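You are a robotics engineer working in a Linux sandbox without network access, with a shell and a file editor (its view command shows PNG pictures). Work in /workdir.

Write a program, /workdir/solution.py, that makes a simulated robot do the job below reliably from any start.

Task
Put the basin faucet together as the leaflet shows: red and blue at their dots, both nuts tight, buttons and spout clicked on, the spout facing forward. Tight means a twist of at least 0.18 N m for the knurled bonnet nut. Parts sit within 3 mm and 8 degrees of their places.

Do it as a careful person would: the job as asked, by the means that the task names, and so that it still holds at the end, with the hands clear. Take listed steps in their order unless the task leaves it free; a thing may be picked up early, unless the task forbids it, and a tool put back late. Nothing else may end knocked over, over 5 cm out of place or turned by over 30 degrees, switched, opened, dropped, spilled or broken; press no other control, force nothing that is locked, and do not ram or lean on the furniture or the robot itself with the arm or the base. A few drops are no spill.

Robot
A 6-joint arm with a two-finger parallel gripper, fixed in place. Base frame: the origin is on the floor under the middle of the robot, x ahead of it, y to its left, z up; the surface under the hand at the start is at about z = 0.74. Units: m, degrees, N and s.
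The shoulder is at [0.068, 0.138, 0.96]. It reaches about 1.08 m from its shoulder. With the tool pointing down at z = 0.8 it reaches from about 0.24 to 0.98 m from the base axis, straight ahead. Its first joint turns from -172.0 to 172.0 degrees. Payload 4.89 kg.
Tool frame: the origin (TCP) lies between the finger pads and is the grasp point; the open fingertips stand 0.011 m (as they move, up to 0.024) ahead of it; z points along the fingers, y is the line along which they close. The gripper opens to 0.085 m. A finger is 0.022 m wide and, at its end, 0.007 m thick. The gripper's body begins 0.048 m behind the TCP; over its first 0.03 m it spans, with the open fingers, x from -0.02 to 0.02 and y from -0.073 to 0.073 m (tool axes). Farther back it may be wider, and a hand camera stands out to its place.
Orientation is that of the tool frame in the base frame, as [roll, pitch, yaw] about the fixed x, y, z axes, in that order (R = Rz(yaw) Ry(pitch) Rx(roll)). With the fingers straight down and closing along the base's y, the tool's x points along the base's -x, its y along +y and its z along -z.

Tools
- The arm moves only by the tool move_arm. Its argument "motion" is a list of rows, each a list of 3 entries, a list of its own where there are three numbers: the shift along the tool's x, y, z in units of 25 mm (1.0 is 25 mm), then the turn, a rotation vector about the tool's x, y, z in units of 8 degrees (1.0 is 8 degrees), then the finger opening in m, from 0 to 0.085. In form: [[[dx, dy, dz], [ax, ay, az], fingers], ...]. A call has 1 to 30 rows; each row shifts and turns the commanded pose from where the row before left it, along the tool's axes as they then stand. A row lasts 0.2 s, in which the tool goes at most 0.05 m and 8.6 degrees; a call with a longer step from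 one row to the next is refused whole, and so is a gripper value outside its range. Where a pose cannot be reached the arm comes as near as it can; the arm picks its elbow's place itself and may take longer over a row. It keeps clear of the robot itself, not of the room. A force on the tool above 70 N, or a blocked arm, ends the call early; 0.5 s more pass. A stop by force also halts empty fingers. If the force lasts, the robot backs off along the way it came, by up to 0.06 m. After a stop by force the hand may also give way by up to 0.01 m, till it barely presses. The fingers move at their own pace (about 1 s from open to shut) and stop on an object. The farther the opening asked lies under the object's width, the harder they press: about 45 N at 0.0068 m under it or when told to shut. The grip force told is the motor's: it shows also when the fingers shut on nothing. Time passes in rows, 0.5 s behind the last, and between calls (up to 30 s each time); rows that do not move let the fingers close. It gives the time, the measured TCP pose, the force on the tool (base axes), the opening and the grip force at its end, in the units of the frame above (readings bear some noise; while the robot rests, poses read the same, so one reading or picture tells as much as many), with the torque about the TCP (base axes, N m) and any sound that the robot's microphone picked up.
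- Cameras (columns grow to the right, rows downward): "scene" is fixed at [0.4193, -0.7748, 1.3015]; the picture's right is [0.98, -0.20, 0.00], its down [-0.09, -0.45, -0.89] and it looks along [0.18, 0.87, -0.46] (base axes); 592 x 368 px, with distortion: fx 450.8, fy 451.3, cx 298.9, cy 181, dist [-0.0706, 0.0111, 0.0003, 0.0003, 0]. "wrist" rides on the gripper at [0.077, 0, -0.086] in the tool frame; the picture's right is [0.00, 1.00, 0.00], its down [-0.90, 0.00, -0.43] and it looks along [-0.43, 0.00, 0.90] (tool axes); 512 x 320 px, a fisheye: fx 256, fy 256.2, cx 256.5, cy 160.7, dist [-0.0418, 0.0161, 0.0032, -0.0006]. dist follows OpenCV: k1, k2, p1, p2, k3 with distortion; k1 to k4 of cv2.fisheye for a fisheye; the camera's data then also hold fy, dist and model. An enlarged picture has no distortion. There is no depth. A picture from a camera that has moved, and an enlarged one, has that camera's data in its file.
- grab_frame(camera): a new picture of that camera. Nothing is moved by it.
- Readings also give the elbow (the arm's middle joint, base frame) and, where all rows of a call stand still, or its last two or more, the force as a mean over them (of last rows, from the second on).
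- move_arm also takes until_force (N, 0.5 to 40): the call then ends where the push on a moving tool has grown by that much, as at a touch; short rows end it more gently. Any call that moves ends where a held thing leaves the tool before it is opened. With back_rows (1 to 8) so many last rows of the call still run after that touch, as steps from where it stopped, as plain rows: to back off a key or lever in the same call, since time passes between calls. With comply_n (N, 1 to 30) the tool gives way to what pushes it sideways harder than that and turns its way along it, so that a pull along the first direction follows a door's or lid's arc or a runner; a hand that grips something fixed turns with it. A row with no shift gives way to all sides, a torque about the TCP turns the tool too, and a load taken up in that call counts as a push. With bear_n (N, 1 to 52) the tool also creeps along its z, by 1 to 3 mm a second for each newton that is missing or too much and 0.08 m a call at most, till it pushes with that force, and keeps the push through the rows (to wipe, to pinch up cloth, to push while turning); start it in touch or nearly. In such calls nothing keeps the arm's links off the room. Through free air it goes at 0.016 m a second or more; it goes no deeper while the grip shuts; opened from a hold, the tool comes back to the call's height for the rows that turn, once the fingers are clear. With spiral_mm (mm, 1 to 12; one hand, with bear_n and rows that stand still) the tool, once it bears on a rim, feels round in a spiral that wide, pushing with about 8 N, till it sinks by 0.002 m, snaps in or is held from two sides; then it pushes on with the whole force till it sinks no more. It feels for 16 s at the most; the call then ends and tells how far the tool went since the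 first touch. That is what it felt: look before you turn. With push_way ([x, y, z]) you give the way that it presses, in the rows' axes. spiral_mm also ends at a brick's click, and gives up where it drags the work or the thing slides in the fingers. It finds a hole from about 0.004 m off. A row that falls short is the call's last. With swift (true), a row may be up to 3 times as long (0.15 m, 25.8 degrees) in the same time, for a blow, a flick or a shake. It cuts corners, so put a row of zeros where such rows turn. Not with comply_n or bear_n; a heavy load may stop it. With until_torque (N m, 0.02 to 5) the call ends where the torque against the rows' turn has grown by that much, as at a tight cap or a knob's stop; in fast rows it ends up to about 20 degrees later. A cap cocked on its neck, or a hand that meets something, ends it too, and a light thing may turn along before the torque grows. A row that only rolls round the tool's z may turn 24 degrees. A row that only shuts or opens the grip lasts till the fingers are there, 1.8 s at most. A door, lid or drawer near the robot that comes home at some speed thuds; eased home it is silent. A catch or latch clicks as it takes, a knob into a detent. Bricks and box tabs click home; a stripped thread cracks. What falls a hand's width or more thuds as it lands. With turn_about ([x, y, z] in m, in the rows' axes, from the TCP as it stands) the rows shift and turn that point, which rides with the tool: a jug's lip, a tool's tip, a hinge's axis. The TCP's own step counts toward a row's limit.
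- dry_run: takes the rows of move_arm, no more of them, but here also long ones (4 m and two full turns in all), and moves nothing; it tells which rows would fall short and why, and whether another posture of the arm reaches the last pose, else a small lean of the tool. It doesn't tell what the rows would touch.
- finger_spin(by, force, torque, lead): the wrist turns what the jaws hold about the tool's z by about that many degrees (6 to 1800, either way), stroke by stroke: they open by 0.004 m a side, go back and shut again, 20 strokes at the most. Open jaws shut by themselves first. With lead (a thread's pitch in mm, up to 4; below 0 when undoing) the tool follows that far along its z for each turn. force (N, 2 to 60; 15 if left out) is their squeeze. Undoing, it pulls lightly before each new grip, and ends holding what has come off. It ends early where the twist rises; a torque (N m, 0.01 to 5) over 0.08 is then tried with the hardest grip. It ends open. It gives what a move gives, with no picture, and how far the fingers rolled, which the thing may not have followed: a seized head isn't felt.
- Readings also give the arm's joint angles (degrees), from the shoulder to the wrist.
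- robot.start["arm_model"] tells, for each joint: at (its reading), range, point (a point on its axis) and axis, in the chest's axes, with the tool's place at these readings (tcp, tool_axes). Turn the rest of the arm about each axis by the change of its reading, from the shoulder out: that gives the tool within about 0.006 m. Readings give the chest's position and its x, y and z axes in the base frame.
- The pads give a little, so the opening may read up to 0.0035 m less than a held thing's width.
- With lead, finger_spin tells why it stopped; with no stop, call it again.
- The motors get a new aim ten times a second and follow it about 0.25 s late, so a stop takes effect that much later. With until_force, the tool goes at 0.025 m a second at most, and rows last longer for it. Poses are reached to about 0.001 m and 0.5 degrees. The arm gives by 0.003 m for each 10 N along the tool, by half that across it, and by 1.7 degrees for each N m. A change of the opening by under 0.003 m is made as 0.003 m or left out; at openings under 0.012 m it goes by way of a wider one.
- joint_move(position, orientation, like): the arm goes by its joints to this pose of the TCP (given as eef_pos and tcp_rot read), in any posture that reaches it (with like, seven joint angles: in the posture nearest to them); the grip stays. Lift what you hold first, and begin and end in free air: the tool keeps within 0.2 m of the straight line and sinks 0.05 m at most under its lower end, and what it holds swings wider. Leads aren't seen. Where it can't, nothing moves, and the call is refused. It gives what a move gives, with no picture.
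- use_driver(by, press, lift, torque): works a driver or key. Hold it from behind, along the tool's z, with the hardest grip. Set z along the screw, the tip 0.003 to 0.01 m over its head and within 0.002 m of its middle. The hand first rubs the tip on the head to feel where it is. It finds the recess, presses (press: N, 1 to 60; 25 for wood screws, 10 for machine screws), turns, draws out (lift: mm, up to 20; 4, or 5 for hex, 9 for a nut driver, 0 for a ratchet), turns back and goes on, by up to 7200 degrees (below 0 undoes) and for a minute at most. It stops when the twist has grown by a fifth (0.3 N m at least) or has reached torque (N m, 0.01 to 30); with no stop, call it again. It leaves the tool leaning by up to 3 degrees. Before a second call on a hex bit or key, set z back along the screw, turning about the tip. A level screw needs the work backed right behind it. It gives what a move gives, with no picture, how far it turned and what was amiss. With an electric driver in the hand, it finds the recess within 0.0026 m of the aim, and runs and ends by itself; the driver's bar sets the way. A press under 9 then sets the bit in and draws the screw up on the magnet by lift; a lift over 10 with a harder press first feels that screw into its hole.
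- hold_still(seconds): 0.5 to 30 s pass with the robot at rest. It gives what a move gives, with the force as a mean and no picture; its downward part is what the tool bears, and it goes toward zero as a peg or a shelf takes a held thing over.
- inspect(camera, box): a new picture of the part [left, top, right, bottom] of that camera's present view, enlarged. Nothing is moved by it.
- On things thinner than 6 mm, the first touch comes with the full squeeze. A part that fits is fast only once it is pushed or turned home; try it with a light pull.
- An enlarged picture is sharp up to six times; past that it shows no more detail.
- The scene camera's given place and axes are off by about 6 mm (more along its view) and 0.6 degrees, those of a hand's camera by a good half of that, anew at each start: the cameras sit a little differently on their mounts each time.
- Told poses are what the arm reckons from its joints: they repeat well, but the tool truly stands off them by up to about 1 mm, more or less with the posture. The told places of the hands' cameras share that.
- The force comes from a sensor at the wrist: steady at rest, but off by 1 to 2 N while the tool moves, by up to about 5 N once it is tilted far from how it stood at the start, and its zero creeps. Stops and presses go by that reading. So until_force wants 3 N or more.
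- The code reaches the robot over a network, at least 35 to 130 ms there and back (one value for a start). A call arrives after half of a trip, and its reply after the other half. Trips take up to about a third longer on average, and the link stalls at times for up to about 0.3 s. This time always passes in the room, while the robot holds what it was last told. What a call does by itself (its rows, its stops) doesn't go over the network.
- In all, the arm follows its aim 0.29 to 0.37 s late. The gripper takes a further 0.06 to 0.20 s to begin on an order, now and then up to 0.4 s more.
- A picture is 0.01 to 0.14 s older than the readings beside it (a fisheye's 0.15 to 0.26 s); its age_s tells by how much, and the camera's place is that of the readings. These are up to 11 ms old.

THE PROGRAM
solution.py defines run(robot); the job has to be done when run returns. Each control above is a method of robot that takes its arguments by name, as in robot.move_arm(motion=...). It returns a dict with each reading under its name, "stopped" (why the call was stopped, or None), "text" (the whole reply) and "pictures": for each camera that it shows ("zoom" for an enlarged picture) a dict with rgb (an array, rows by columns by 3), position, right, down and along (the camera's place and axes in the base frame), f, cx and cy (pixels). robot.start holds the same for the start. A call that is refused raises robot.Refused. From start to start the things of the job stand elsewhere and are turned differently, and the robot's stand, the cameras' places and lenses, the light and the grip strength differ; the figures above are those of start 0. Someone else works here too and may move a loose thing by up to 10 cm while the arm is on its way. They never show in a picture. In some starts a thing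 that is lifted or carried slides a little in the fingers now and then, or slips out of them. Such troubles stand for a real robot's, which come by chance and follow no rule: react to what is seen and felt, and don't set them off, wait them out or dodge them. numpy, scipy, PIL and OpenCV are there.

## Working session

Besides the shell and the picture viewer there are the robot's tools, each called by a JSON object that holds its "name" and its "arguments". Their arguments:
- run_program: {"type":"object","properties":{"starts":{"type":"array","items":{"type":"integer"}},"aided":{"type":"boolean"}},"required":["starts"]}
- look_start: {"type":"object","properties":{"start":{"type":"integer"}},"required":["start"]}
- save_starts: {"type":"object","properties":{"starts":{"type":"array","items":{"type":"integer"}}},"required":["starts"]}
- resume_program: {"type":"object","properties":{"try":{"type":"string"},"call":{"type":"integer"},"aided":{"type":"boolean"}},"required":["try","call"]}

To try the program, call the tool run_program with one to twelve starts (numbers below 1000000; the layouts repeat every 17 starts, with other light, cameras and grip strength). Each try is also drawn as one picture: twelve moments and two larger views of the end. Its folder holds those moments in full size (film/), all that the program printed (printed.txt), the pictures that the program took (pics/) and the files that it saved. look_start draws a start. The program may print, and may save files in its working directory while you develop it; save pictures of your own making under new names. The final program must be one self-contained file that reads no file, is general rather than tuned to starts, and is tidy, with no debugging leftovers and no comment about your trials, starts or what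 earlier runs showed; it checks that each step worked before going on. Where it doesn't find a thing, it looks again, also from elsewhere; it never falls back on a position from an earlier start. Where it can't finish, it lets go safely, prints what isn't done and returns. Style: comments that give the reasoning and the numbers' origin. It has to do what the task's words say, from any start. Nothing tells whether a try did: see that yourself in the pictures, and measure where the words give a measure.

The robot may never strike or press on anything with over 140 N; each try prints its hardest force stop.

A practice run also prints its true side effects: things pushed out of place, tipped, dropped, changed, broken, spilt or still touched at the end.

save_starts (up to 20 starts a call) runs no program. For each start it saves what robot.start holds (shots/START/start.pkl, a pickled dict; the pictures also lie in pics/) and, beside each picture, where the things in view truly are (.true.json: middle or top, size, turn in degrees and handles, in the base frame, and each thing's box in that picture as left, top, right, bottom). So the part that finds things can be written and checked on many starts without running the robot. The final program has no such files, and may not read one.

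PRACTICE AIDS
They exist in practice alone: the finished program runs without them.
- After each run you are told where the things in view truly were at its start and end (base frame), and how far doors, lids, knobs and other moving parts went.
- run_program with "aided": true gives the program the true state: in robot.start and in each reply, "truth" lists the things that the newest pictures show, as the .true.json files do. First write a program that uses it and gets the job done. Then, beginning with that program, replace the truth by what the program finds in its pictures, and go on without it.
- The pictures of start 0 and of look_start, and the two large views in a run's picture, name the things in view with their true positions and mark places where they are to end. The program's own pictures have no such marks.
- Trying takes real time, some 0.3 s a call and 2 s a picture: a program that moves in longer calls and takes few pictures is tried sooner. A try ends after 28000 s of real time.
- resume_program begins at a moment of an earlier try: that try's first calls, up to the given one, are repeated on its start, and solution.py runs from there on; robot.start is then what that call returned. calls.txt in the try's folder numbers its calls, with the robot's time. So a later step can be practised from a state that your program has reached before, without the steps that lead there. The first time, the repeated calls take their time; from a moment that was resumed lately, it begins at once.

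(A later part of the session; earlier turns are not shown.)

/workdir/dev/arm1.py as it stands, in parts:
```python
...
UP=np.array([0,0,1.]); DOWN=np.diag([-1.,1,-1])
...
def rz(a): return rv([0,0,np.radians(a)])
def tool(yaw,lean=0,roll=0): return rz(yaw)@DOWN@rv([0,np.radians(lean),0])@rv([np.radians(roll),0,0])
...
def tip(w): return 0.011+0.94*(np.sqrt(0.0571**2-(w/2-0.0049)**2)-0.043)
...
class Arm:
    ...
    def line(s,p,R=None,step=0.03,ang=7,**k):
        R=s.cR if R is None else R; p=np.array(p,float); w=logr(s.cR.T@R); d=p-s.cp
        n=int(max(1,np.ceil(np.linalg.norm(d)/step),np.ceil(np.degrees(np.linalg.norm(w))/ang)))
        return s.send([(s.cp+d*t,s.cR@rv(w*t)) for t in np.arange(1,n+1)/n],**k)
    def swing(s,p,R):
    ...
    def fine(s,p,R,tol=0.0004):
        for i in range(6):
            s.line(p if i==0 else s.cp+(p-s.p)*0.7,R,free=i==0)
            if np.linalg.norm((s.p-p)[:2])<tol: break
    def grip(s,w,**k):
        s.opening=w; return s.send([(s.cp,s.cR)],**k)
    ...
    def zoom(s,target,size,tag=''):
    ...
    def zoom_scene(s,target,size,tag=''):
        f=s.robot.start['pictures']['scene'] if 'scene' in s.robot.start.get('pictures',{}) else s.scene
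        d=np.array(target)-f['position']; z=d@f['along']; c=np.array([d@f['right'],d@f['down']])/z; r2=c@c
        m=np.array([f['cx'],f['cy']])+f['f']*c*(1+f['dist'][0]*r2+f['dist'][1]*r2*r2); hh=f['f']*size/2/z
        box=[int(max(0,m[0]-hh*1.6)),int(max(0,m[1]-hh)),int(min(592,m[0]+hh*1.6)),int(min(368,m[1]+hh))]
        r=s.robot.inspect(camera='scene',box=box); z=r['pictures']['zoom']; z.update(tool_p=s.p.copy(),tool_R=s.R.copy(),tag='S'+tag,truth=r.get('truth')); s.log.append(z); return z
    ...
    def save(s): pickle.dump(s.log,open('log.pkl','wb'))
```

View /workdir/tmp/m.png

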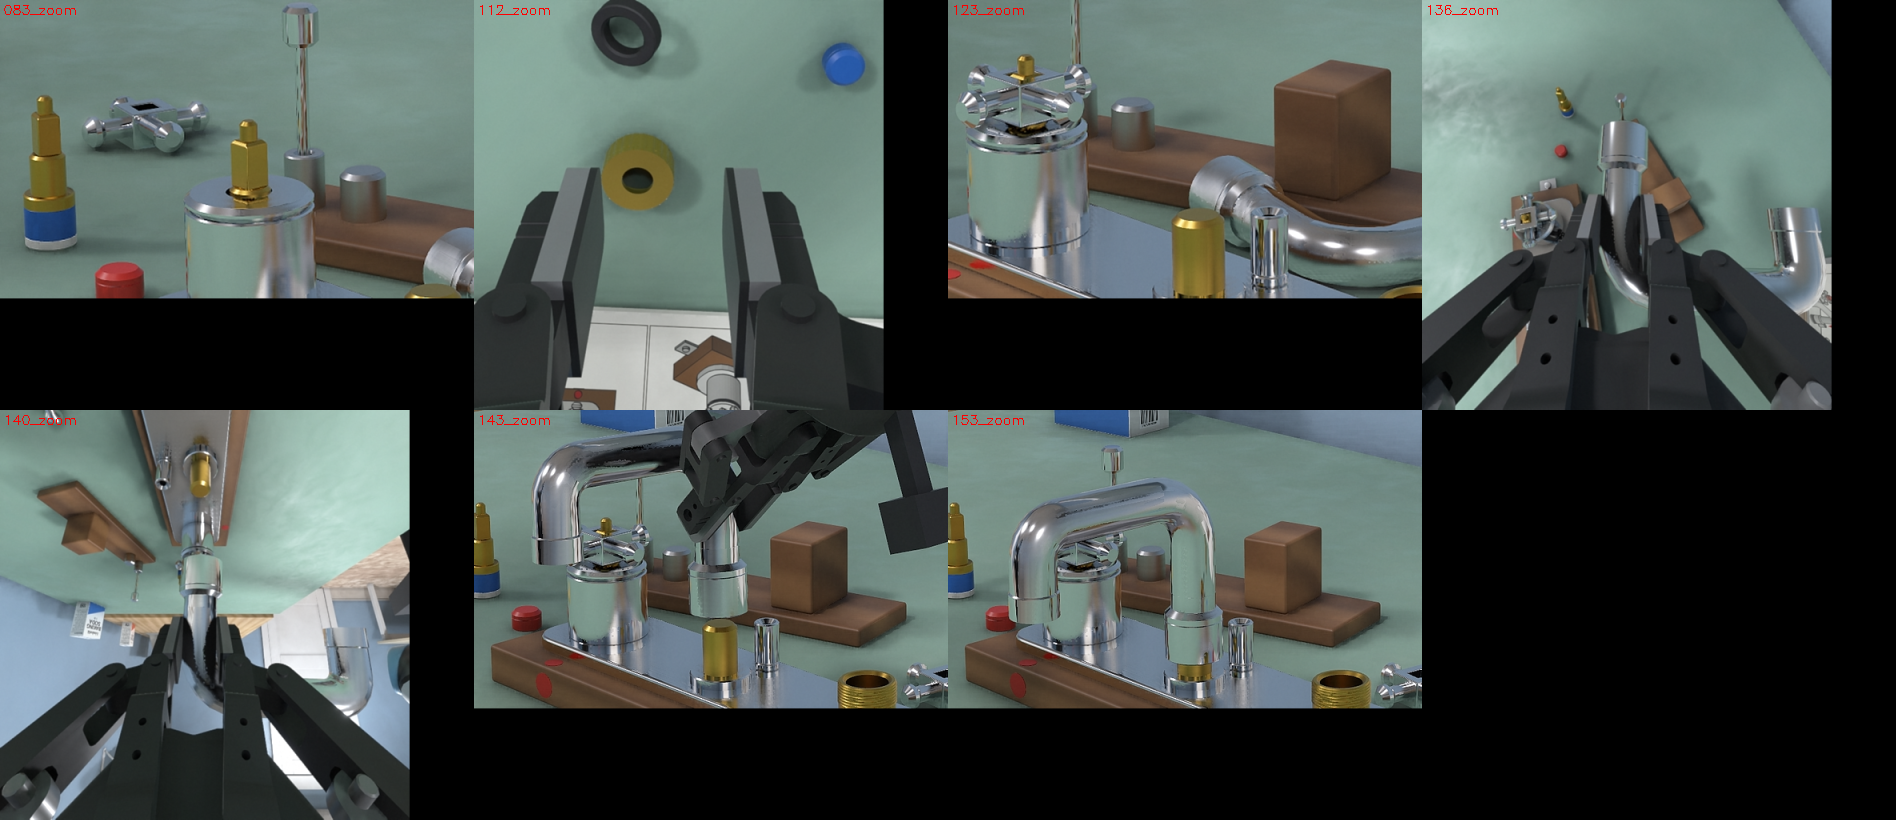

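```bash
cd /workdir
cat > solution.py <<'E'
import sys; sys.path.insert(0,'/workdir/dev')
from arm1 import *
def run(robot):
    robot.start.setdefault('arm_model',pickle.load(open('/workdir/shots/7/start.pkl','rb'))['arm_model'])
    robot.start['pictures']={}
    a=Arm(robot); Z=0.74; a.scene=robot.grab_frame(camera='scene')['pictures']['scene']
    POST=np.array([0.6265,0.3949]); by=-31.6+90
    P=lambda xy,z: np.array([xy[0],xy[1],Z+z])
    def say(t):
        r=a.last; print(t,'z',round(a.p[2]-Z,4),'yaw',r['tcp_rot'][2],'F',r['ft_force'],'T',r['wrist_torque'],'w',r['grip_width'],r['finger_force'],(r['stopped'] or '')[:70],r.get('heard',''))
    def tr(c,n): r=a.zoom_scene(c,0.15,'sp');  print([(t['name'][:12],t['centre'],t['yaw'],t['tilt']) for t in r['truth'] if n in t['name']])
    a.opening=0.04; a.swing(P(POST,0.22),tool(by)); 
    g=POST-0.008*rz(by)[:2,0]
    a.fine(P(g,0.043+0.088),tool(by)); a.grip(0); say('grip')
    def turn(d):
        Q=rz(d); a.line(P(POST,0)+Q@(a.cp-P(POST,0)),Q@a.cR,ang=1,free=False); say('turn')
    for d in (2,3,10): turn(d)
    tr(P(POST,0.08),'faucet')
    turn(-15); a.line(a.cp+UP*0.0015,free=False); say('pull');a.line(a.cp+UP*0.0015,free=False); say('pull'); a.line(a.cp-UP*0.003,free=False)
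    a.grip(0.04); a.line(P(a.cp,0.22)); tr(P(POST,0.08),'faucet')
    xy=[0.899,0.326]; R=tool(20); a.opening=0.045
    a.swing(P(xy,0.2),R); a.line(P(xy,0.05)); a.fine(P(xy,0.001+tip(0.028)),R)
    for w in (0.029,0.026,0.023,0.020,0.017):
        a.grip(w); say(f'grip {w}'); a.zoom(P(xy,0.005),0.06)
    a.line(P(xy,0.06)); say('up'); a.zoom(a.p+a.R[:,2]*0.02,0.06); tr(a.p,'seal')
    a.line(P(xy,0.001+tip(0.028))); a.grip(0); say('shut'); a.zoom(P(xy,0.005),0.06); a.grip(0.045); a.zoom(P(xy,0.005),0.06)
E
```

```text
(no output)
```

{"name": "resume_program", "arguments": {"try": "runs/013_start41", "call": 130, "aided": true}}

```text
start 41: the program crashed; ended at 305 s after 20 calls; force stops 0; side effects: none; picture: runs/014_start41/film.png
truly, at the start (base frame, m): red valve cartridge middle [0.831, 0.28, 0.77], turned 151.0 degrees; chrome valve cover middle [0.167, 0.562, 0.76], turned 113.0 degrees; cross handle middle [0.395, 0.731, 0.748], turned -45.0 degrees; blue valve cartridge middle [0.413, 0.584, 0.77], turned -140.0 degrees; chrome valve cover middle [0.809, 0.16, 0.76], turned 43.0 degrees; cross handle middle [0.732, 0.469, 0.748], turned -40.0 degrees; black spout seal middle [0.881, 0.327, 0.744], turned 98.0 degrees; drain lift rod middle [0.506, 0.62, 0.793], turned -17.0 degrees; knurled bonnet nut middle [0.385, 0.523, 0.748], turned 30.0 degrees; red index button middle [0.463, 0.532, 0.746], turned 126.0 degrees; knurled bonnet nut middle [0.942, 0.391, 0.748], turned 57.0 degrees; blue index button middle [0.829, 0.394, 0.746], turned -141.0 degrees; faucet spout middle [0.66, 0.55, 0.753], turned -44.0 degrees
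truly, at the end (base frame, m): red valve cartridge middle [0.545, 0.453, 0.805], turned 148.0 degrees; chrome valve cover middle [0.545, 0.453, 0.79], turned 113.0 degrees; cross handle middle [0.545, 0.452, 0.821], turned -32.0 degrees; blue valve cartridge middle [0.413, 0.584, 0.77], turned -140.0 degrees; chrome valve cover middle [0.809, 0.16, 0.76], turned 43.0 degrees; cross handle middle [0.732, 0.469, 0.748], turned -40.0 degrees; black spout seal middle [0.899, 0.326, 0.744], turned 103.0 degrees; drain lift rod middle [0.506, 0.62, 0.793], turned -17.0 degrees; red index button middle [0.463, 0.532, 0.746], turned 126.0 degrees; knurled bonnet nut middle [0.942, 0.391, 0.748], turned 57.0 degrees; blue index button middle [0.829, 0.394, 0.746], turned -141.0 degrees; faucet spout middle [0.6, 0.355, 0.835], turned -34.0 degrees; spout rest middle [0.586, 0.596, 0.768], turned -17.0 degrees; leaflet middle [1.004, 0.584, 0.873], turned -35.0 degrees
grip z 0.1308 yaw -122.0 F [1.0, -0.7, 0.5] T [-0.12, -0.19, -0.22] w 0.0233 42.8  
turn z 0.1308 yaw -121.2 F [-0.5, 0.5, 0.2] T [-0.32, -0.37, -0.94] w 0.0233 43.1  
turn z 0.1308 yaw -118.5 F [-0.9, 1.8, 0.1] T [-0.56, -0.5, -1.16] w 0.024 43.0  
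turn z 0.1306 yaw -108.8 F [-2.8, 6.9, 0.2] T [-0.36, -0.8, -1.18] w 0.0269 42.6  
[('faucet spout', [0.6, 0.355, 0.835], -34.0, 0)]
turn z 0.1308 yaw -121.5 F [0.8, 3.0, 0.6] T [0.01, -0.59, -0.16] w 0.0233 42.8  
pull z 0.1308 yaw -121.5 F [2.1, 3.9, -3.6] T [0.03, -0.65, -0.16] w 0.0233 42.5  
pull z 0.1308 yaw -121.5 F [2.6, 4.2, -5.8] T [0.04, -0.68, -0.17] w 0.0233 42.6  
[('faucet spout', [0.6, 0.355, 0.835], -34.0, 0)]
Traceback (most recent call last):
  File "solution.py", line 22, in run
    a.swing(P(xy,0.2),R); a.line(P(xy,0.05)); a.fine(P(xy,0.001+tip(0.028)),R)
    ~~~~~~~^^^^^^^^^^^^^
  File "/workdir/dev/arm1.py", line 60, in swing
    k=s.kin; q0=k.ik(s.cp,s.cR); q1=k.ik(p,R); assert q1 is not None and abs(q1[5])<174,('unreachable',p,q1)
                                                      ^^^^^^^^^^^^^^^^^^^^^^^^^^^^^^^^^
AssertionError: ('unreachable', array([0.899, 0.326, 0.94 ]), None)
```

```bash
cd /workdir; ls; ls dev tmp runs; cat dev/arm1.py
```

```text
dev
pics
runs
shots
solution.py
start0
tmp
dev:
__pycache__
arm1.py
lib0.py
vis0.py

runs:
002_start1
003_start3
005_start0
005_start1
005_start10
005_start11
005_start12
005_start2
005_start4
005_start5
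005_start6
005_start7
005_start8
005_start9
006_start7
007_start7
008_start7
009_start7
010_start7
011_start24
012_start41
013_start41
014_start41

tmp:
c1.py
c2.py
cal7.npy
hough.py
m.png
m2.py
mont.py
s0.png
s1.png
s10.png
s11.png
s12.png
s2.png
s4.png
s5.png
s6.png
s7.png
s8.png
s9.png
sheet.py
sheet_scene0.png
sheet_scene1.png
sheet_wrist0.png
sheet_wrist1.png
t.py
import numpy as np, cv2, pickle
from scipy.spatial.transform import Rotation
np.set_printoptions(precision=4,suppress=True,linewidth=160)
UP=np.array([0,0,1.]); DOWN=np.diag([-1.,1,-1])
def unit(v):
    v=np.asarray(v,float); return v/np.linalg.norm(v,axis=-1,keepdims=True)
def rv(v): return cv2.Rodrigues(np.asarray(v,float))[0]
def logr(R): return Rotation.from_matrix(R).as_rotvec()
def rz(a): return rv([0,0,np.radians(a)])
def tool(yaw,lean=0,roll=0): return rz(yaw)@DOWN@rv([0,np.radians(lean),0])@rv([np.radians(roll),0,0])
def skew(v): return np.array([[0,-v[2],v[1]],[v[2],0,-v[0]],[-v[1],v[0],0]])
def tip(w): return 0.011+0.94*(np.sqrt(0.0571**2-(w/2-0.0049)**2)-0.043)
CAMP=np.array([0.0765,0,-0.086]); CAMA=unit([-0.431,0,0.902])
class Kin:
    def __init__(s,start):
        m=start['arm_model']; P=np.array(m['point']); A=np.array(m['axis'])
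        s.o=np.array(start['chest position'])+P[0]; u=unit(A[1])
        flat=lambda v: np.linalg.norm(v-u*(v@u))
        s.upper=flat(P[3]-P[1]); s.fore=flat(P[4]-P[3]); z=np.array(m['tool_axes'][2]); a5=unit(A[5]); tcp=np.array(m['tcp'])
        s.d6=(tcp-P[5])@z; W=tcp-s.d6*z; s.d4=(W-P[0])@u; s.d5=(P[4]-W)@a5
        s.lim=np.array(m['range'])[[0,1,3,4,5,6]]
    def ik(s,p,R):
        z=R[:,2]; W=p-s.d6*z-s.o; rho=np.hypot(W[0],W[1])
        if rho<s.d4+0.05: return None
        q1=np.arctan2(W[1],W[0])-np.arcsin(s.d4/rho); e=np.array([np.cos(q1),np.sin(q1),0]); u=np.array([-e[1],e[0],0])
        a5=unit(np.cross(u,z)); W1=W+s.d5*a5; r,h=W1@e,W1[2]; d=np.hypot(r,h)
        c=(d*d-s.upper**2-s.fore**2)/(2*s.upper*s.fore)
        if abs(c)>1: return None
        q3=np.arccos(c); q2=np.arctan2(r,h)-np.arctan2(s.fore*np.sin(q3),s.upper+s.fore*c)
        q4=q2+q3-np.arctan2(a5[2],-a5@e)
        return np.degrees([q1,q2,q3,q4,np.arccos(z@u),np.arctan2(np.cross(a5,R[:,0])@z,a5@R[:,0])])
    def orient(s,q):
        q=np.radians(q)
        return rv([0,0,q[0]])@rv([0,q[1]+q[2]-q[3],0])@rv([np.pi/2-q[4],0,0])@DOWN@rv([0,0,q[5]])
class Arm:
    def __init__(s,robot):
        s.robot=robot; s.kin=Kin(robot.start); s.take(robot.start); s.resync(); s.opening=0.085 if s.last['finger_force']<2 else 0.0; s.log=[]
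        s.fish=robot.start['pictures']['wrist'] if 'wrist' in robot.start.get('pictures',{}) else pickle.load(open('/workdir/shots/7/start.pkl','rb'))['pictures']['wrist']
    def take(s,r):
        s.last=r; s.p=np.array(r['eef_pos']); s.R=Rotation.from_euler('xyz',r['tcp_rot'],degrees=True).as_matrix(); return r
    def resync(s):
        s.cp,s.cR=s.p.copy(),s.R.copy(); s.P=np.diag([1e-3]*3+[0.006]*3)**2
    def send(s,poses,free=True,**k):
        for i in range(0,len(poses),30):
            rows=[]; p0=s.cp
            for p,R in poses[i:i+30]:
                rows.append([(s.cR.T@(p-s.cp)/0.025).tolist(),(np.degrees(logr(s.cR.T@R))/8).tolist(),float(s.opening)]); s.cp,s.cR=np.array(p),R
            r=s.take(s.robot.move_arm(motion=rows,**k))
            if r['stopped'] or 'bear_n' in k or 'comply_n' in k: s.resync(); break
            F=np.eye(6); F[:3,3:]=-skew(s.cp-p0); s.P=F@s.P@F.T+np.diag([1e-4]*3+[3e-4]*3)**2
            if free:
                K=s.P@np.linalg.inv(s.P+np.diag([5e-4]*3+[0.004]*3)**2); d=K@np.r_[s.p-s.cp,logr(s.R@s.cR.T)]
                s.cp=s.cp+d[:3]; s.cR=rv(d[3:])@s.cR; s.P=(np.eye(6)-K)@s.P
        return r
    def line(s,p,R=None,step=0.03,ang=7,**k):
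        R=s.cR if R is None else R; p=np.array(p,float); w=logr(s.cR.T@R); d=p-s.cp
        n=int(max(1,np.ceil(np.linalg.norm(d)/step),np.ceil(np.degrees(np.linalg.norm(w))/ang)))
        return s.send([(s.cp+d*t,s.cR@rv(w*t)) for t in np.arange(1,n+1)/n],**k)
    def swing(s,p,R):
        k=s.kin; q0=k.ik(s.cp,s.cR); q1=k.ik(p,R); assert q1 is not None and abs(q1[5])<174,('unreachable',p,q1)
        cyl=lambda p: np.array([np.hypot(*(p-k.o)[:2]),np.arctan2((p-k.o)[1],(p-k.o)[0]),p[2]])
        a,b=cyl(s.cp),cyl(p)
        def at(t):
            c=a+(b-a)*t; return np.array([k.o[0]+c[0]*np.cos(c[1]),k.o[1]+c[0]*np.sin(c[1]),c[2]]),k.orient(q0+(q1-q0)*t)
        n=1
        while True:
            P=[at(t) for t in np.arange(n+1)/n]
            if all(np.linalg.norm(x[0]-y[0])<0.04 and np.degrees(np.linalg.norm(logr(x[1].T@y[1])))<8 for x,y in zip(P,P[1:])): break
            n+=1
        return s.send(P[1:])
    def fine(s,p,R,tol=0.0004):
        for i in range(6):
            s.line(p if i==0 else s.cp+(p-s.p)*0.7,R,free=i==0)
            if np.linalg.norm((s.p-p)[:2])<tol: break
    def grip(s,w,**k):
        s.opening=w; return s.send([(s.cp,s.cR)],**k)
    def say(s,tag):
        r=s.last; extra=[l for l in r['text'].split('\n') if l.split(':')[0] not in ('time_s','eef_pos','tcp_rot','ft_force','wrist_torque','grip_width','finger_force','joint angles','elbow','chest position','chest axes',"joints allow a turn about the tool's z of")]
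        print(tag,'t',r['time_s'],r['eef_pos'],r['tcp_rot'],'F',r['ft_force'],'T',r['wrist_torque'],'w',r['grip_width'],r['finger_force'],'|',r['stopped'],extra)
    def settle(s): return s.take(s.robot.hold_still(seconds=0.5))
    def zoom(s,target,size,tag=''):
        d=(np.array(target)-s.p-s.R@CAMP); al=s.R@CAMA; ri=s.R[:,1]; x,y,z=d@ri,d@np.cross(al,ri),d@al
        h=size/2/z; r=np.hypot(x,y)/z
        c=np.array([[x/z-h,y/z-h],[x/z+h,y/z+h]]); f=s.fish
        def px(c):
            r=np.linalg.norm(c)+1e-9; th=np.arctan(r); k=f['dist']; return np.array([f['cx'],f['cy']])+f['f']*th*(1+k[0]*th**2+k[1]*th**4+k[2]*th**6+k[3]*th**8)*c/r
        m=px(np.array([x,y])/z); hh=max(20,256*size/2/np.linalg.norm(d))
        box=[int(max(0,m[0]-hh)),int(max(0,m[1]-hh)),int(min(512,m[0]+hh)),int(min(320,m[1]+hh))]
        r=s.robot.inspect(camera='wrist',box=box); z=r['pictures']['zoom']; z.update(tool_p=s.p.copy(),tool_R=s.R.copy(),tag=tag,truth=r.get('truth'),box=box,target=np.array(target)); s.log.append(z); return z
    def zoom_scene(s,target,size,tag=''):
        f=s.robot.start['pictures']['scene'] if 'scene' in s.robot.start.get('pictures',{}) else s.scene
        d=np.array(target)-f['position']; z=d@f['along']; c=np.array([d@f['right'],d@f['down']])/z; r2=c@c
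        m=np.array([f['cx'],f['cy']])+f['f']*c*(1+f['dist'][0]*r2+f['dist'][1]*r2*r2); hh=f['f']*size/2/z
        box=[int(max(0,m[0]-hh*1.6)),int(max(0,m[1]-hh)),int(min(592,m[0]+hh*1.6)),int(min(368,m[1]+hh))]
        r=s.robot.inspect(camera='scene',box=box); z=r['pictures']['zoom']; z.update(tool_p=s.p.copy(),tool_R=s.R.copy(),tag='S'+tag,truth=r.get('truth')); s.log.append(z); return z
    def view(s,c,d,yaw,lean=0):
        R=tool(yaw,lean); s.swing(np.array(c)-R@(CAMP+CAMA*d),R); s.settle()
    def save(s): pickle.dump(s.log,open('log.pkl','wb'))
```

```bash
cd /workdir; cat solution.py; cat dev/vis0.py; cat shots/7/pics/000_scene.true.json | head -80
```

```text
import sys; sys.path.insert(0,'/workdir/dev')
from arm1 import *
def run(robot):
    robot.start.setdefault('arm_model',pickle.load(open('/workdir/shots/7/start.pkl','rb'))['arm_model'])
    robot.start['pictures']={}
    a=Arm(robot); Z=0.74; a.scene=robot.grab_frame(camera='scene')['pictures']['scene']
    POST=np.array([0.6265,0.3949]); by=-31.6+90
    P=lambda xy,z: np.array([xy[0],xy[1],Z+z])
    def say(t):
        r=a.last; print(t,'z',round(a.p[2]-Z,4),'yaw',r['tcp_rot'][2],'F',r['ft_force'],'T',r['wrist_torque'],'w',r['grip_width'],r['finger_force'],(r['stopped'] or '')[:70],r.get('heard',''))
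    def tr(c,n): r=a.zoom_scene(c,0.15,'sp');  print([(t['name'][:12],t['centre'],t['yaw'],t['tilt']) for t in r['truth'] if n in t['name']])
    a.opening=0.04; a.swing(P(POST,0.22),tool(by)); 
    g=POST-0.008*rz(by)[:2,0]
    a.fine(P(g,0.043+0.088),tool(by)); a.grip(0); say('grip')
    def turn(d):
        Q=rz(d); a.line(P(POST,0)+Q@(a.cp-P(POST,0)),Q@a.cR,ang=1,free=False); say('turn')
    for d in (2,3,10): turn(d)
    tr(P(POST,0.08),'faucet')
    turn(-15); a.line(a.cp+UP*0.0015,free=False); say('pull');a.line(a.cp+UP*0.0015,free=False); say('pull'); a.line(a.cp-UP*0.003,free=False)
    a.grip(0.04); a.line(P(a.cp,0.22)); tr(P(POST,0.08),'faucet')
    xy=[0.899,0.326]; R=tool(20); a.opening=0.045
    a.swing(P(xy,0.2),R); a.line(P(xy,0.05)); a.fine(P(xy,0.001+tip(0.028)),R)
    for w in (0.029,0.026,0.023,0.020,0.017):
        a.grip(w); say(f'grip {w}'); a.zoom(P(xy,0.005),0.06)
    a.line(P(xy,0.06)); say('up'); a.zoom(a.p+a.R[:,2]*0.02,0.06); tr(a.p,'seal')
    a.line(P(xy,0.001+tip(0.028))); a.grip(0); say('shut'); a.zoom(P(xy,0.005),0.06); a.grip(0.045); a.zoom(P(xy,0.005),0.06)
import numpy as np, cv2, pickle
from scipy.optimize import least_squares
from lib0 import rv, rz, unit
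class View:
    def __init__(s,pic,cal=np.zeros(6)):
        s.pic=pic; s.rgb=pic['rgb']; s.f=pic['f']; s.c=np.array([pic['cx'],pic['cy']]); s.set(cal)
    def set(s,cal):
        R=np.array([s.pic['right'],s.pic['down'],s.pic['along']]).T
        u,_,vt=np.linalg.svd(R); R=u@vt
        s.o=s.pic['position']+R@cal[:3]; s.R=R@rv(cal[3:6]); return s
    def px(s,P):
        d=(np.asarray(P)-s.o)@s.R; return s.c+s.f*d[...,:2]/d[...,2:]
    def ray(s,uv):
        uv=np.asarray(uv,float); d=np.concatenate([(uv-s.c)/s.f,np.ones(uv.shape[:-1]+(1,))],-1)@s.R.T
        return d/np.linalg.norm(d,axis=-1,keepdims=True)
    def onz(s,uv,z):
        d=s.ray(uv); return s.o+d*((z-s.o[2])/d[...,2:])
def blobs(mask,amin=8):
    n,lab,st,c=cv2.connectedComponentsWithStats(mask.astype(np.uint8))
    return [(c[i],st[i],lab==i) for i in range(1,n) if st[i,4]>=amin]
def colour(rgb,name):
    r,g,b=[rgb[...,i].astype(float)+4 for i in range(3)]
    if name=='red': return (r>2.2*g)&(b>0.65*g)
    if name=='blue': return (b>1.9*r)&(b>1.3*g)
{"time_s": 0.0, "things": [{"name": "red valve cartridge", "centre": [0.831, 0.28, 0.77], "size": [0.02, 0.02, 0.061], "yaw": 151.0, "tilt": 0, "foot_top_z": [0.74, 0.801], "box": [304, 253, 316, 286]}, {"name": "chrome valve cover", "centre": [0.167, 0.562, 0.76], "size": [0.044, 0.044, 0.041], "yaw": 113.0, "tilt": 0, "foot_top_z": [0.74, 0.781], "box": [150, 144, 168, 163]}, {"name": "cross handle", "centre": [0.395, 0.731, 0.748], "size": [0.057, 0.057, 0.016], "yaw": -45.0, "tilt": 0, "foot_top_z": [0.74, 0.756], "box": [248, 149, 266, 160]}, {"name": "blue valve cartridge", "centre": [0.413, 0.584, 0.77], "size": [0.02, 0.02, 0.061], "yaw": -140.0, "tilt": 0, "foot_top_z": [0.74, 0.801], "box": [226, 154, 235, 176]}, {"name": "chrome valve cover", "centre":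 [0.809, 0.16, 0.76], "size": [0.044, 0.044, 0.041], "yaw": 43.0, "tilt": 0, "foot_top_z": [0.74, 0.781], "box": [244, 289, 273, 329]}, {"name": "cross handle", "centre": [0.732, 0.469, 0.748], "size": [0.057, 0.057, 0.016], "yaw": -40.0, "tilt": 0, "foot_top_z": [0.74, 0.756], "box": [301, 212, 326, 228]}, {"name": "black spout seal", "centre": [0.881, 0.327, 0.744], "size": [0.031, 0.031, 0.008], "yaw": 98.0, "tilt": 0, "foot_top_z": [0.74, 0.748], "box": [339, 269, 357, 283]}, {"name": "drain lift rod", "centre": [0.506, 0.62, 0.793], "size": [0.014, 0.014, 0.082], "yaw": -17.0, "tilt": 0, "foot_top_z": [0.752, 0.834], "box": [263, 143, 269, 166]}, {"name": "knurled bonnet nut", "centre": [0.385, 0.523, 0.748], "size": [0.036, 0.036, 0.016], "yaw": 30.0, "tilt": 0, "foot_top_z": [0.74, 0.756], "box": [200, 172, 215, 184]}, {"name": "red index button", "centre": [0.463, 0.532, 0.746], "size": [0.018, 0.018, 0.012], "yaw": 126.0, "tilt": 0, "foot_top_z": [0.74, 0.751], "box": [230, 180, 237, 187]}, {"name": "knurled bonnet nut", "centre": [0.942, 0.391, 0.748], "size": [0.036, 0.036, 0.016], "yaw": 57.0, "tilt": 0, "foot_top_z": [0.74, 0.756], "box": [383, 257, 404, 276]}, {"name": "blue index button", "centre": [0.829, 0.394, 0.746], "size": [0.018, 0.018, 0.012], "yaw": -141.0, "tilt": 0, "foot_top_z": [0.74, 0.751], "box": [334, 245, 343, 254]}, {"name": "faucet spout", "centre": [0.66, 0.55, 0.753], "size": [0.03, 0.127, 0.104], "yaw": -44.0, "tilt": 93, "foot_top_z": [0.736, 0.771], "box": [272, 183, 331, 209]}]}
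```

```bash
cd /workdir; ls shots/7 shots/7/pics; ls runs/013_start41 runs/013_start41/pics | head -60; cat tmp/mont.py; python3 - <<'E'
import pickle
s=pickle.load(open('shots/7/start.pkl','rb'))
for k,v in s.items():
    if k=='pictures':
        for c,p in v.items(): print(c,{a:(b if a!='rgb' else b.shape) for a,b in p.items()})
    else: print(k,v)
E
```

```text
shots/7:
pics
start.pkl

shots/7/pics:
000_scene.json
000_scene.png
000_scene.true.json
000_wrist.json
000_wrist.png
000_wrist.true.json
runs/013_start41:
calls.txt
film
film.png
log.pkl
pics
printed.txt
solution.py

runs/013_start41/pics:
000_scene.json
000_scene.png
000_wrist.json
000_wrist.png
014_zoom.json
014_zoom.png
028_zoom.json
028_zoom.png
043_zoom.json
043_zoom.png
067_zoom.json
067_zoom.png
075_zoom.json
075_zoom.png
083_zoom.json
083_zoom.png
097_zoom.json
097_zoom.png
103_zoom.json
103_zoom.png
112_zoom.json
112_zoom.png
123_zoom.json
123_zoom.png
136_zoom.json
136_zoom.png
140_zoom.json
140_zoom.png
143_zoom.json
143_zoom.png
153_zoom.json
153_zoom.png
import sys, cv2, numpy as np
out=sys.argv[1]; nc=int(sys.argv[2]); sc=float(sys.argv[3]); fs=sys.argv[4:]
ims=[cv2.imread(f) for f in fs]
h=max(i.shape[0] for i in ims); w=max(i.shape[1] for i in ims)
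T=[]
for f,i in zip(fs,ims):
    t=np.zeros((h,w,3),np.uint8); t[:i.shape[0],:i.shape[1]]=i
    t=cv2.resize(t,None,fx=sc,fy=sc,interpolation=cv2.INTER_CUBIC if sc>1 else cv2.INTER_AREA)
    cv2.putText(t,f.split('/')[-1][:-4],(3,14),0,0.45,(0,0,255),1)
    T.append(t)
while len(T)%nc: T.append(np.zeros_like(T[0]))
cv2.imwrite(out,np.vstack([np.hstack(T[r:r+nc]) for r in range(0,len(T),nc)]))
stopped None
text time_s: 0.0
eef_pos: [0.3504, 0.4346, 1.0987]
tcp_rot: [-179.9, -0.1, -180.0]
ft_force: [0.0, 0.0, 0.0]
wrist_torque: [0.0, 0.0, 0.0]
grip_width: 0.0852
finger_force: 0.1
joint angles: [41.4, 2.2, 0.0, 94.2, 96.3, 90.0, 41.4]
elbow: [0.0679, 0.0161, 1.3851]
chest position: [0.0001, 0.0, 0.96]
chest axes: [[1.0, 0.0, 0.0], [0.0, 1.0, 0.0], [0.0, 0.0, 1.0]]
time_s 0.0
eef_pos [0.3504, 0.4346, 1.0987]
tcp_rot [-179.9, -0.1, -180.0]
ft_force [0.0, 0.0, 0.0]
wrist_torque [0.0, 0.0, 0.0]
grip_width 0.0852
finger_force 0.1
joint angles [41.4, 2.2, 0.0, 94.2, 96.3, 90.0, 41.4]
elbow [0.0679, 0.0161, 1.3851]
chest position [0.0001, 0.0, 0.96]
chest axes [[1.0, 0.0, 0.0], [0.0, 1.0, 0.0], [0.0, 0.0, 1.0]]
scene {'position': array([ 1.1409, -0.2772,  1.2239]), 'right': array([0.8585, 0.5129, 0.    ]), 'down': array([ 0.2081, -0.3483, -0.914 ]), 'along': array([-0.4688,  0.7846, -0.4058]), 'f': 451.9, 'cx': 298.9, 'cy': 181.0, 'fy': 452.3, 'dist': array([-0.0706,  0.0111,  0.0003,  0.0003,  0.    ]), 'model': 'radial', 'age_s': 0.037, 'rgb': (368, 592, 3)}
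wrist {'position': array([0.2744, 0.4357, 1.1851]), 'right': array([ 3.0e-04,  1.0e+00, -1.8e-03]), 'down': array([9.031e-01, 5.000e-04, 4.293e-01]), 'along': array([ 0.4293, -0.0017, -0.9031]), 'f': 256.0, 'cx': 256.5, 'cy': 160.7, 'fy': 256.2, 'dist': array([-0.0418,  0.0161,  0.0032, -0.0006]), 'model': 'fisheye', 'age_s': 0.244, 'rgb': (320, 512, 3)}
arm_model {'at': [41.4, 2.19, 0.0, 94.18, 96.26, 90.0, 41.42], 'range': [[-170.0, 170.0], [-95.0, 112.0], [0.0, 0.0], [2.0, 164.0], [-66.0, 273.0], [-170.0, 170.0], [-175.0, 175.0]], 'point': [[0.06, 0.0, 0.0], [-0.0313, 0.1035, 0.0], [-0.0313, 0.1035, 0.0], [0.0676, 0.016, 0.4247], [0.3598, 0.2736, 0.3812], [0.2758, 0.3689, 0.3812], [0.3507, 0.4349, 0.281]], 'axis': [[0.0, 0.0, 1.0], [-0.6613, 0.7501, 0.0], [0.0, 0.0, 0.0], [-0.6613, 0.7501, 0.0], [0.6613, -0.7501, 0.0], [-0.7501, -0.6613, 0.002], [-0.0015, -0.0013, -1.0]], 'slides': [False, False, False, False, False, False, False], 'tcp': [0.3505, 0.4347, 0.1389], 'tool_axes': [[-1.0, 0.0004, 0.0015], [0.0004, 1.0, -0.0013], [-0.0015, -0.0013, -1.0]]}
```

View /workdir/tmp/sheet_scene0.png

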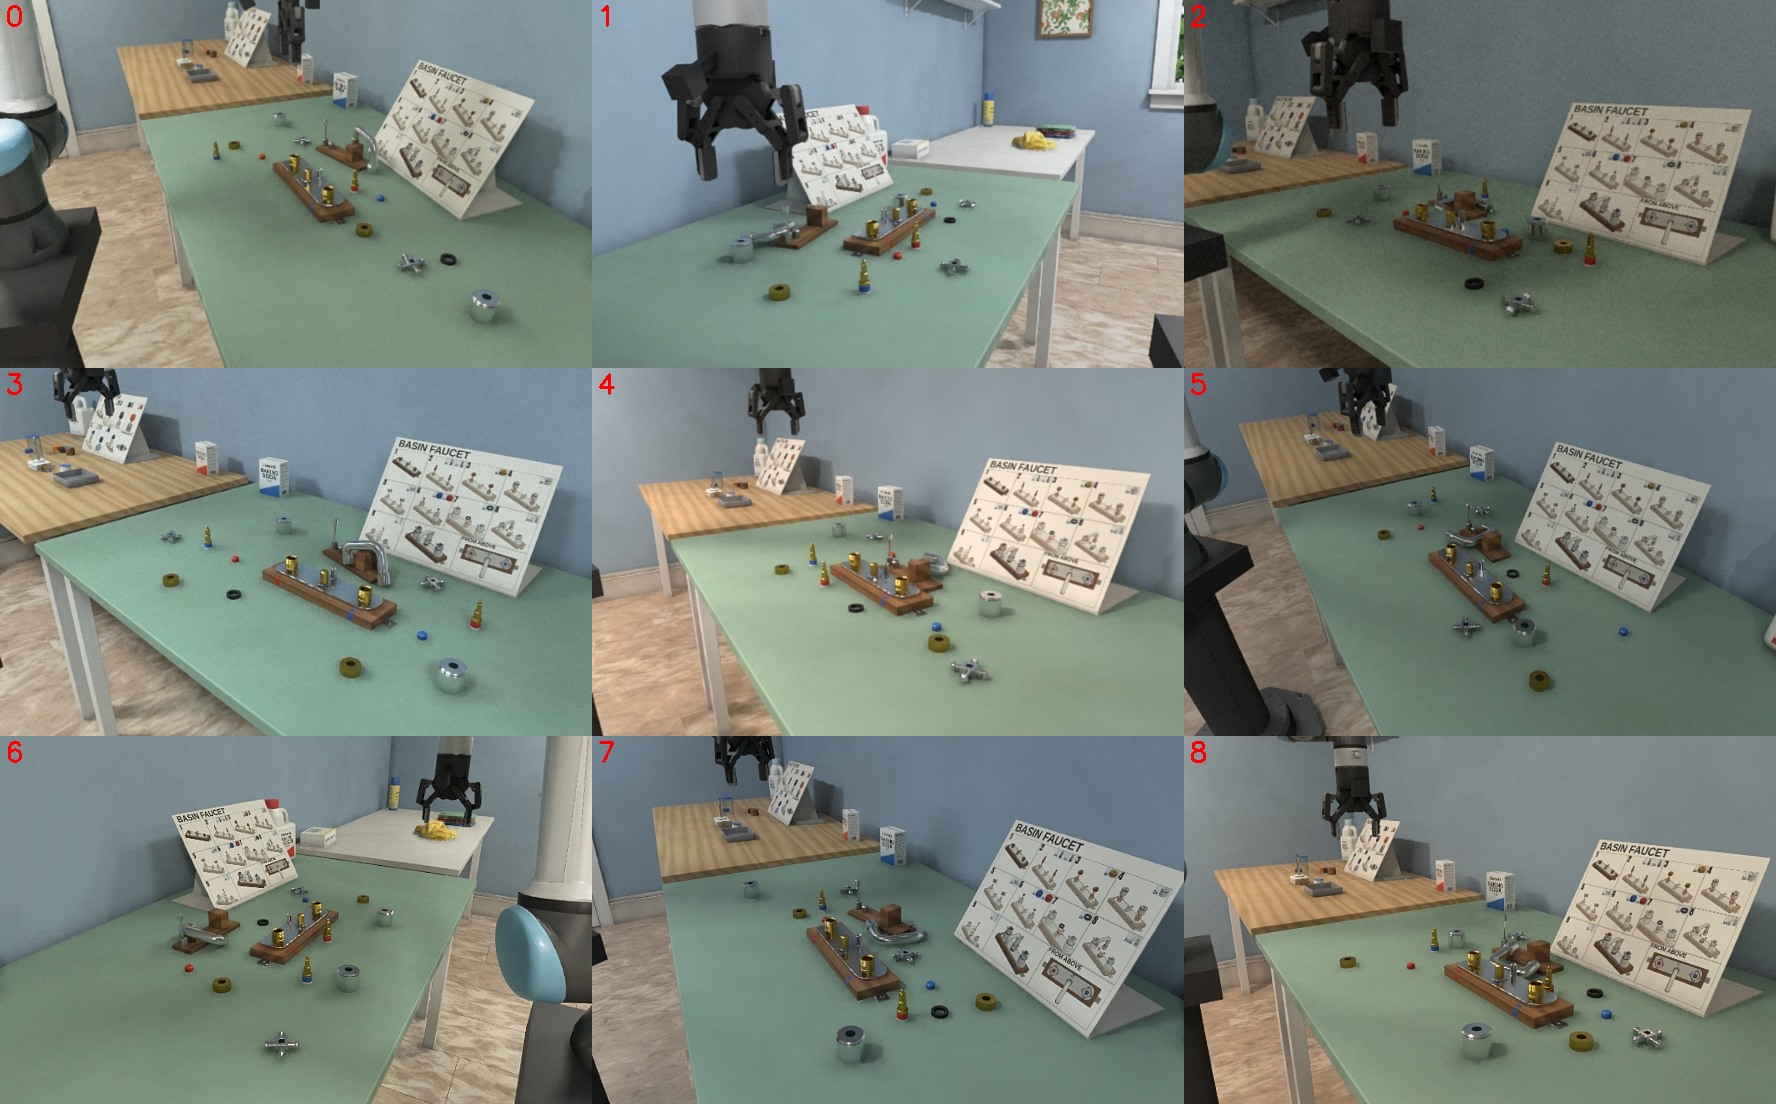

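```bash
cd /workdir; cat > solution.py <<'E'
import sys; sys.path.insert(0,'/workdir/dev')
from arm1 import *
def run(robot):
    a=Arm(robot); Z=0.74
    POST=np.array([0.6265,0.3949]); by=-31.6+90
    P=lambda xy,z: np.array([xy[0],xy[1],Z+z])
    def say(t):
        r=a.last; print(t,'z',round(a.p[2]-Z,4),'F',r['ft_force'],'w',r['grip_width'],r['finger_force'],(r['stopped'] or '')[:70],r.get('heard',''))
    def tr(c,n): r=a.zoom_scene(c,0.08,'sp');  print([(t['name'][:12],t['centre'],t['size'],t['yaw'],t['tilt']) for t in r['truth'] if n in t['name']])
    xy=[0.881,0.327]; R=tool(20); a.opening=0.045
    a.swing(P(xy,0.14),R); a.line(P(xy,0.05)); a.fine(P(xy,0.001+tip(0.026)),R)
    for w in (0.029,0.026,0.023,0.020):
        a.grip(w); say(f'grip {w}'); a.zoom(P(xy,0.005),0.06)
    a.line(P(xy,0.06)); say('up'); a.zoom(a.p+a.R[:,2]*0.02,0.06); tr(a.p,'seal')
    a.line(P(xy,0.0015+tip(0.026))); a.grip(0.045); a.grip(0.024); say('regrip'); a.line(P(xy,0.13)); say('up'); a.zoom(a.p+a.R[:,2]*0.02,0.06); tr(a.p,'seal')
    a.swing(P(POST,0.13),tool(by)); say('over'); a.zoom(a.p+a.R[:,2]*0.02,0.06)
    a.fine(P(POST,0.065+tip(0.026)),tool(by)); a.zoom(a.p+a.R[:,2]*0.02,0.06); 
    for z in (0.061,0.058,0.055,0.052,0.048,0.044,0.040,0.037,0.0355):
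        a.line(P(POST,z+tip(0.026)-0.001),free=False); say(f'down {z}')
        if z in (0.058,0.052,0.044,0.0355): a.zoom(a.p+a.R[:,2]*0.02,0.06); tr(P(POST,0.05),'seal')
    a.grip(0.04); say('open'); a.line(P(POST,0.13)); tr(P(POST,0.05),'seal'); a.zoom(P(POST,0.04),0.06)
    a.save()
E
```

```text
(no output)
```

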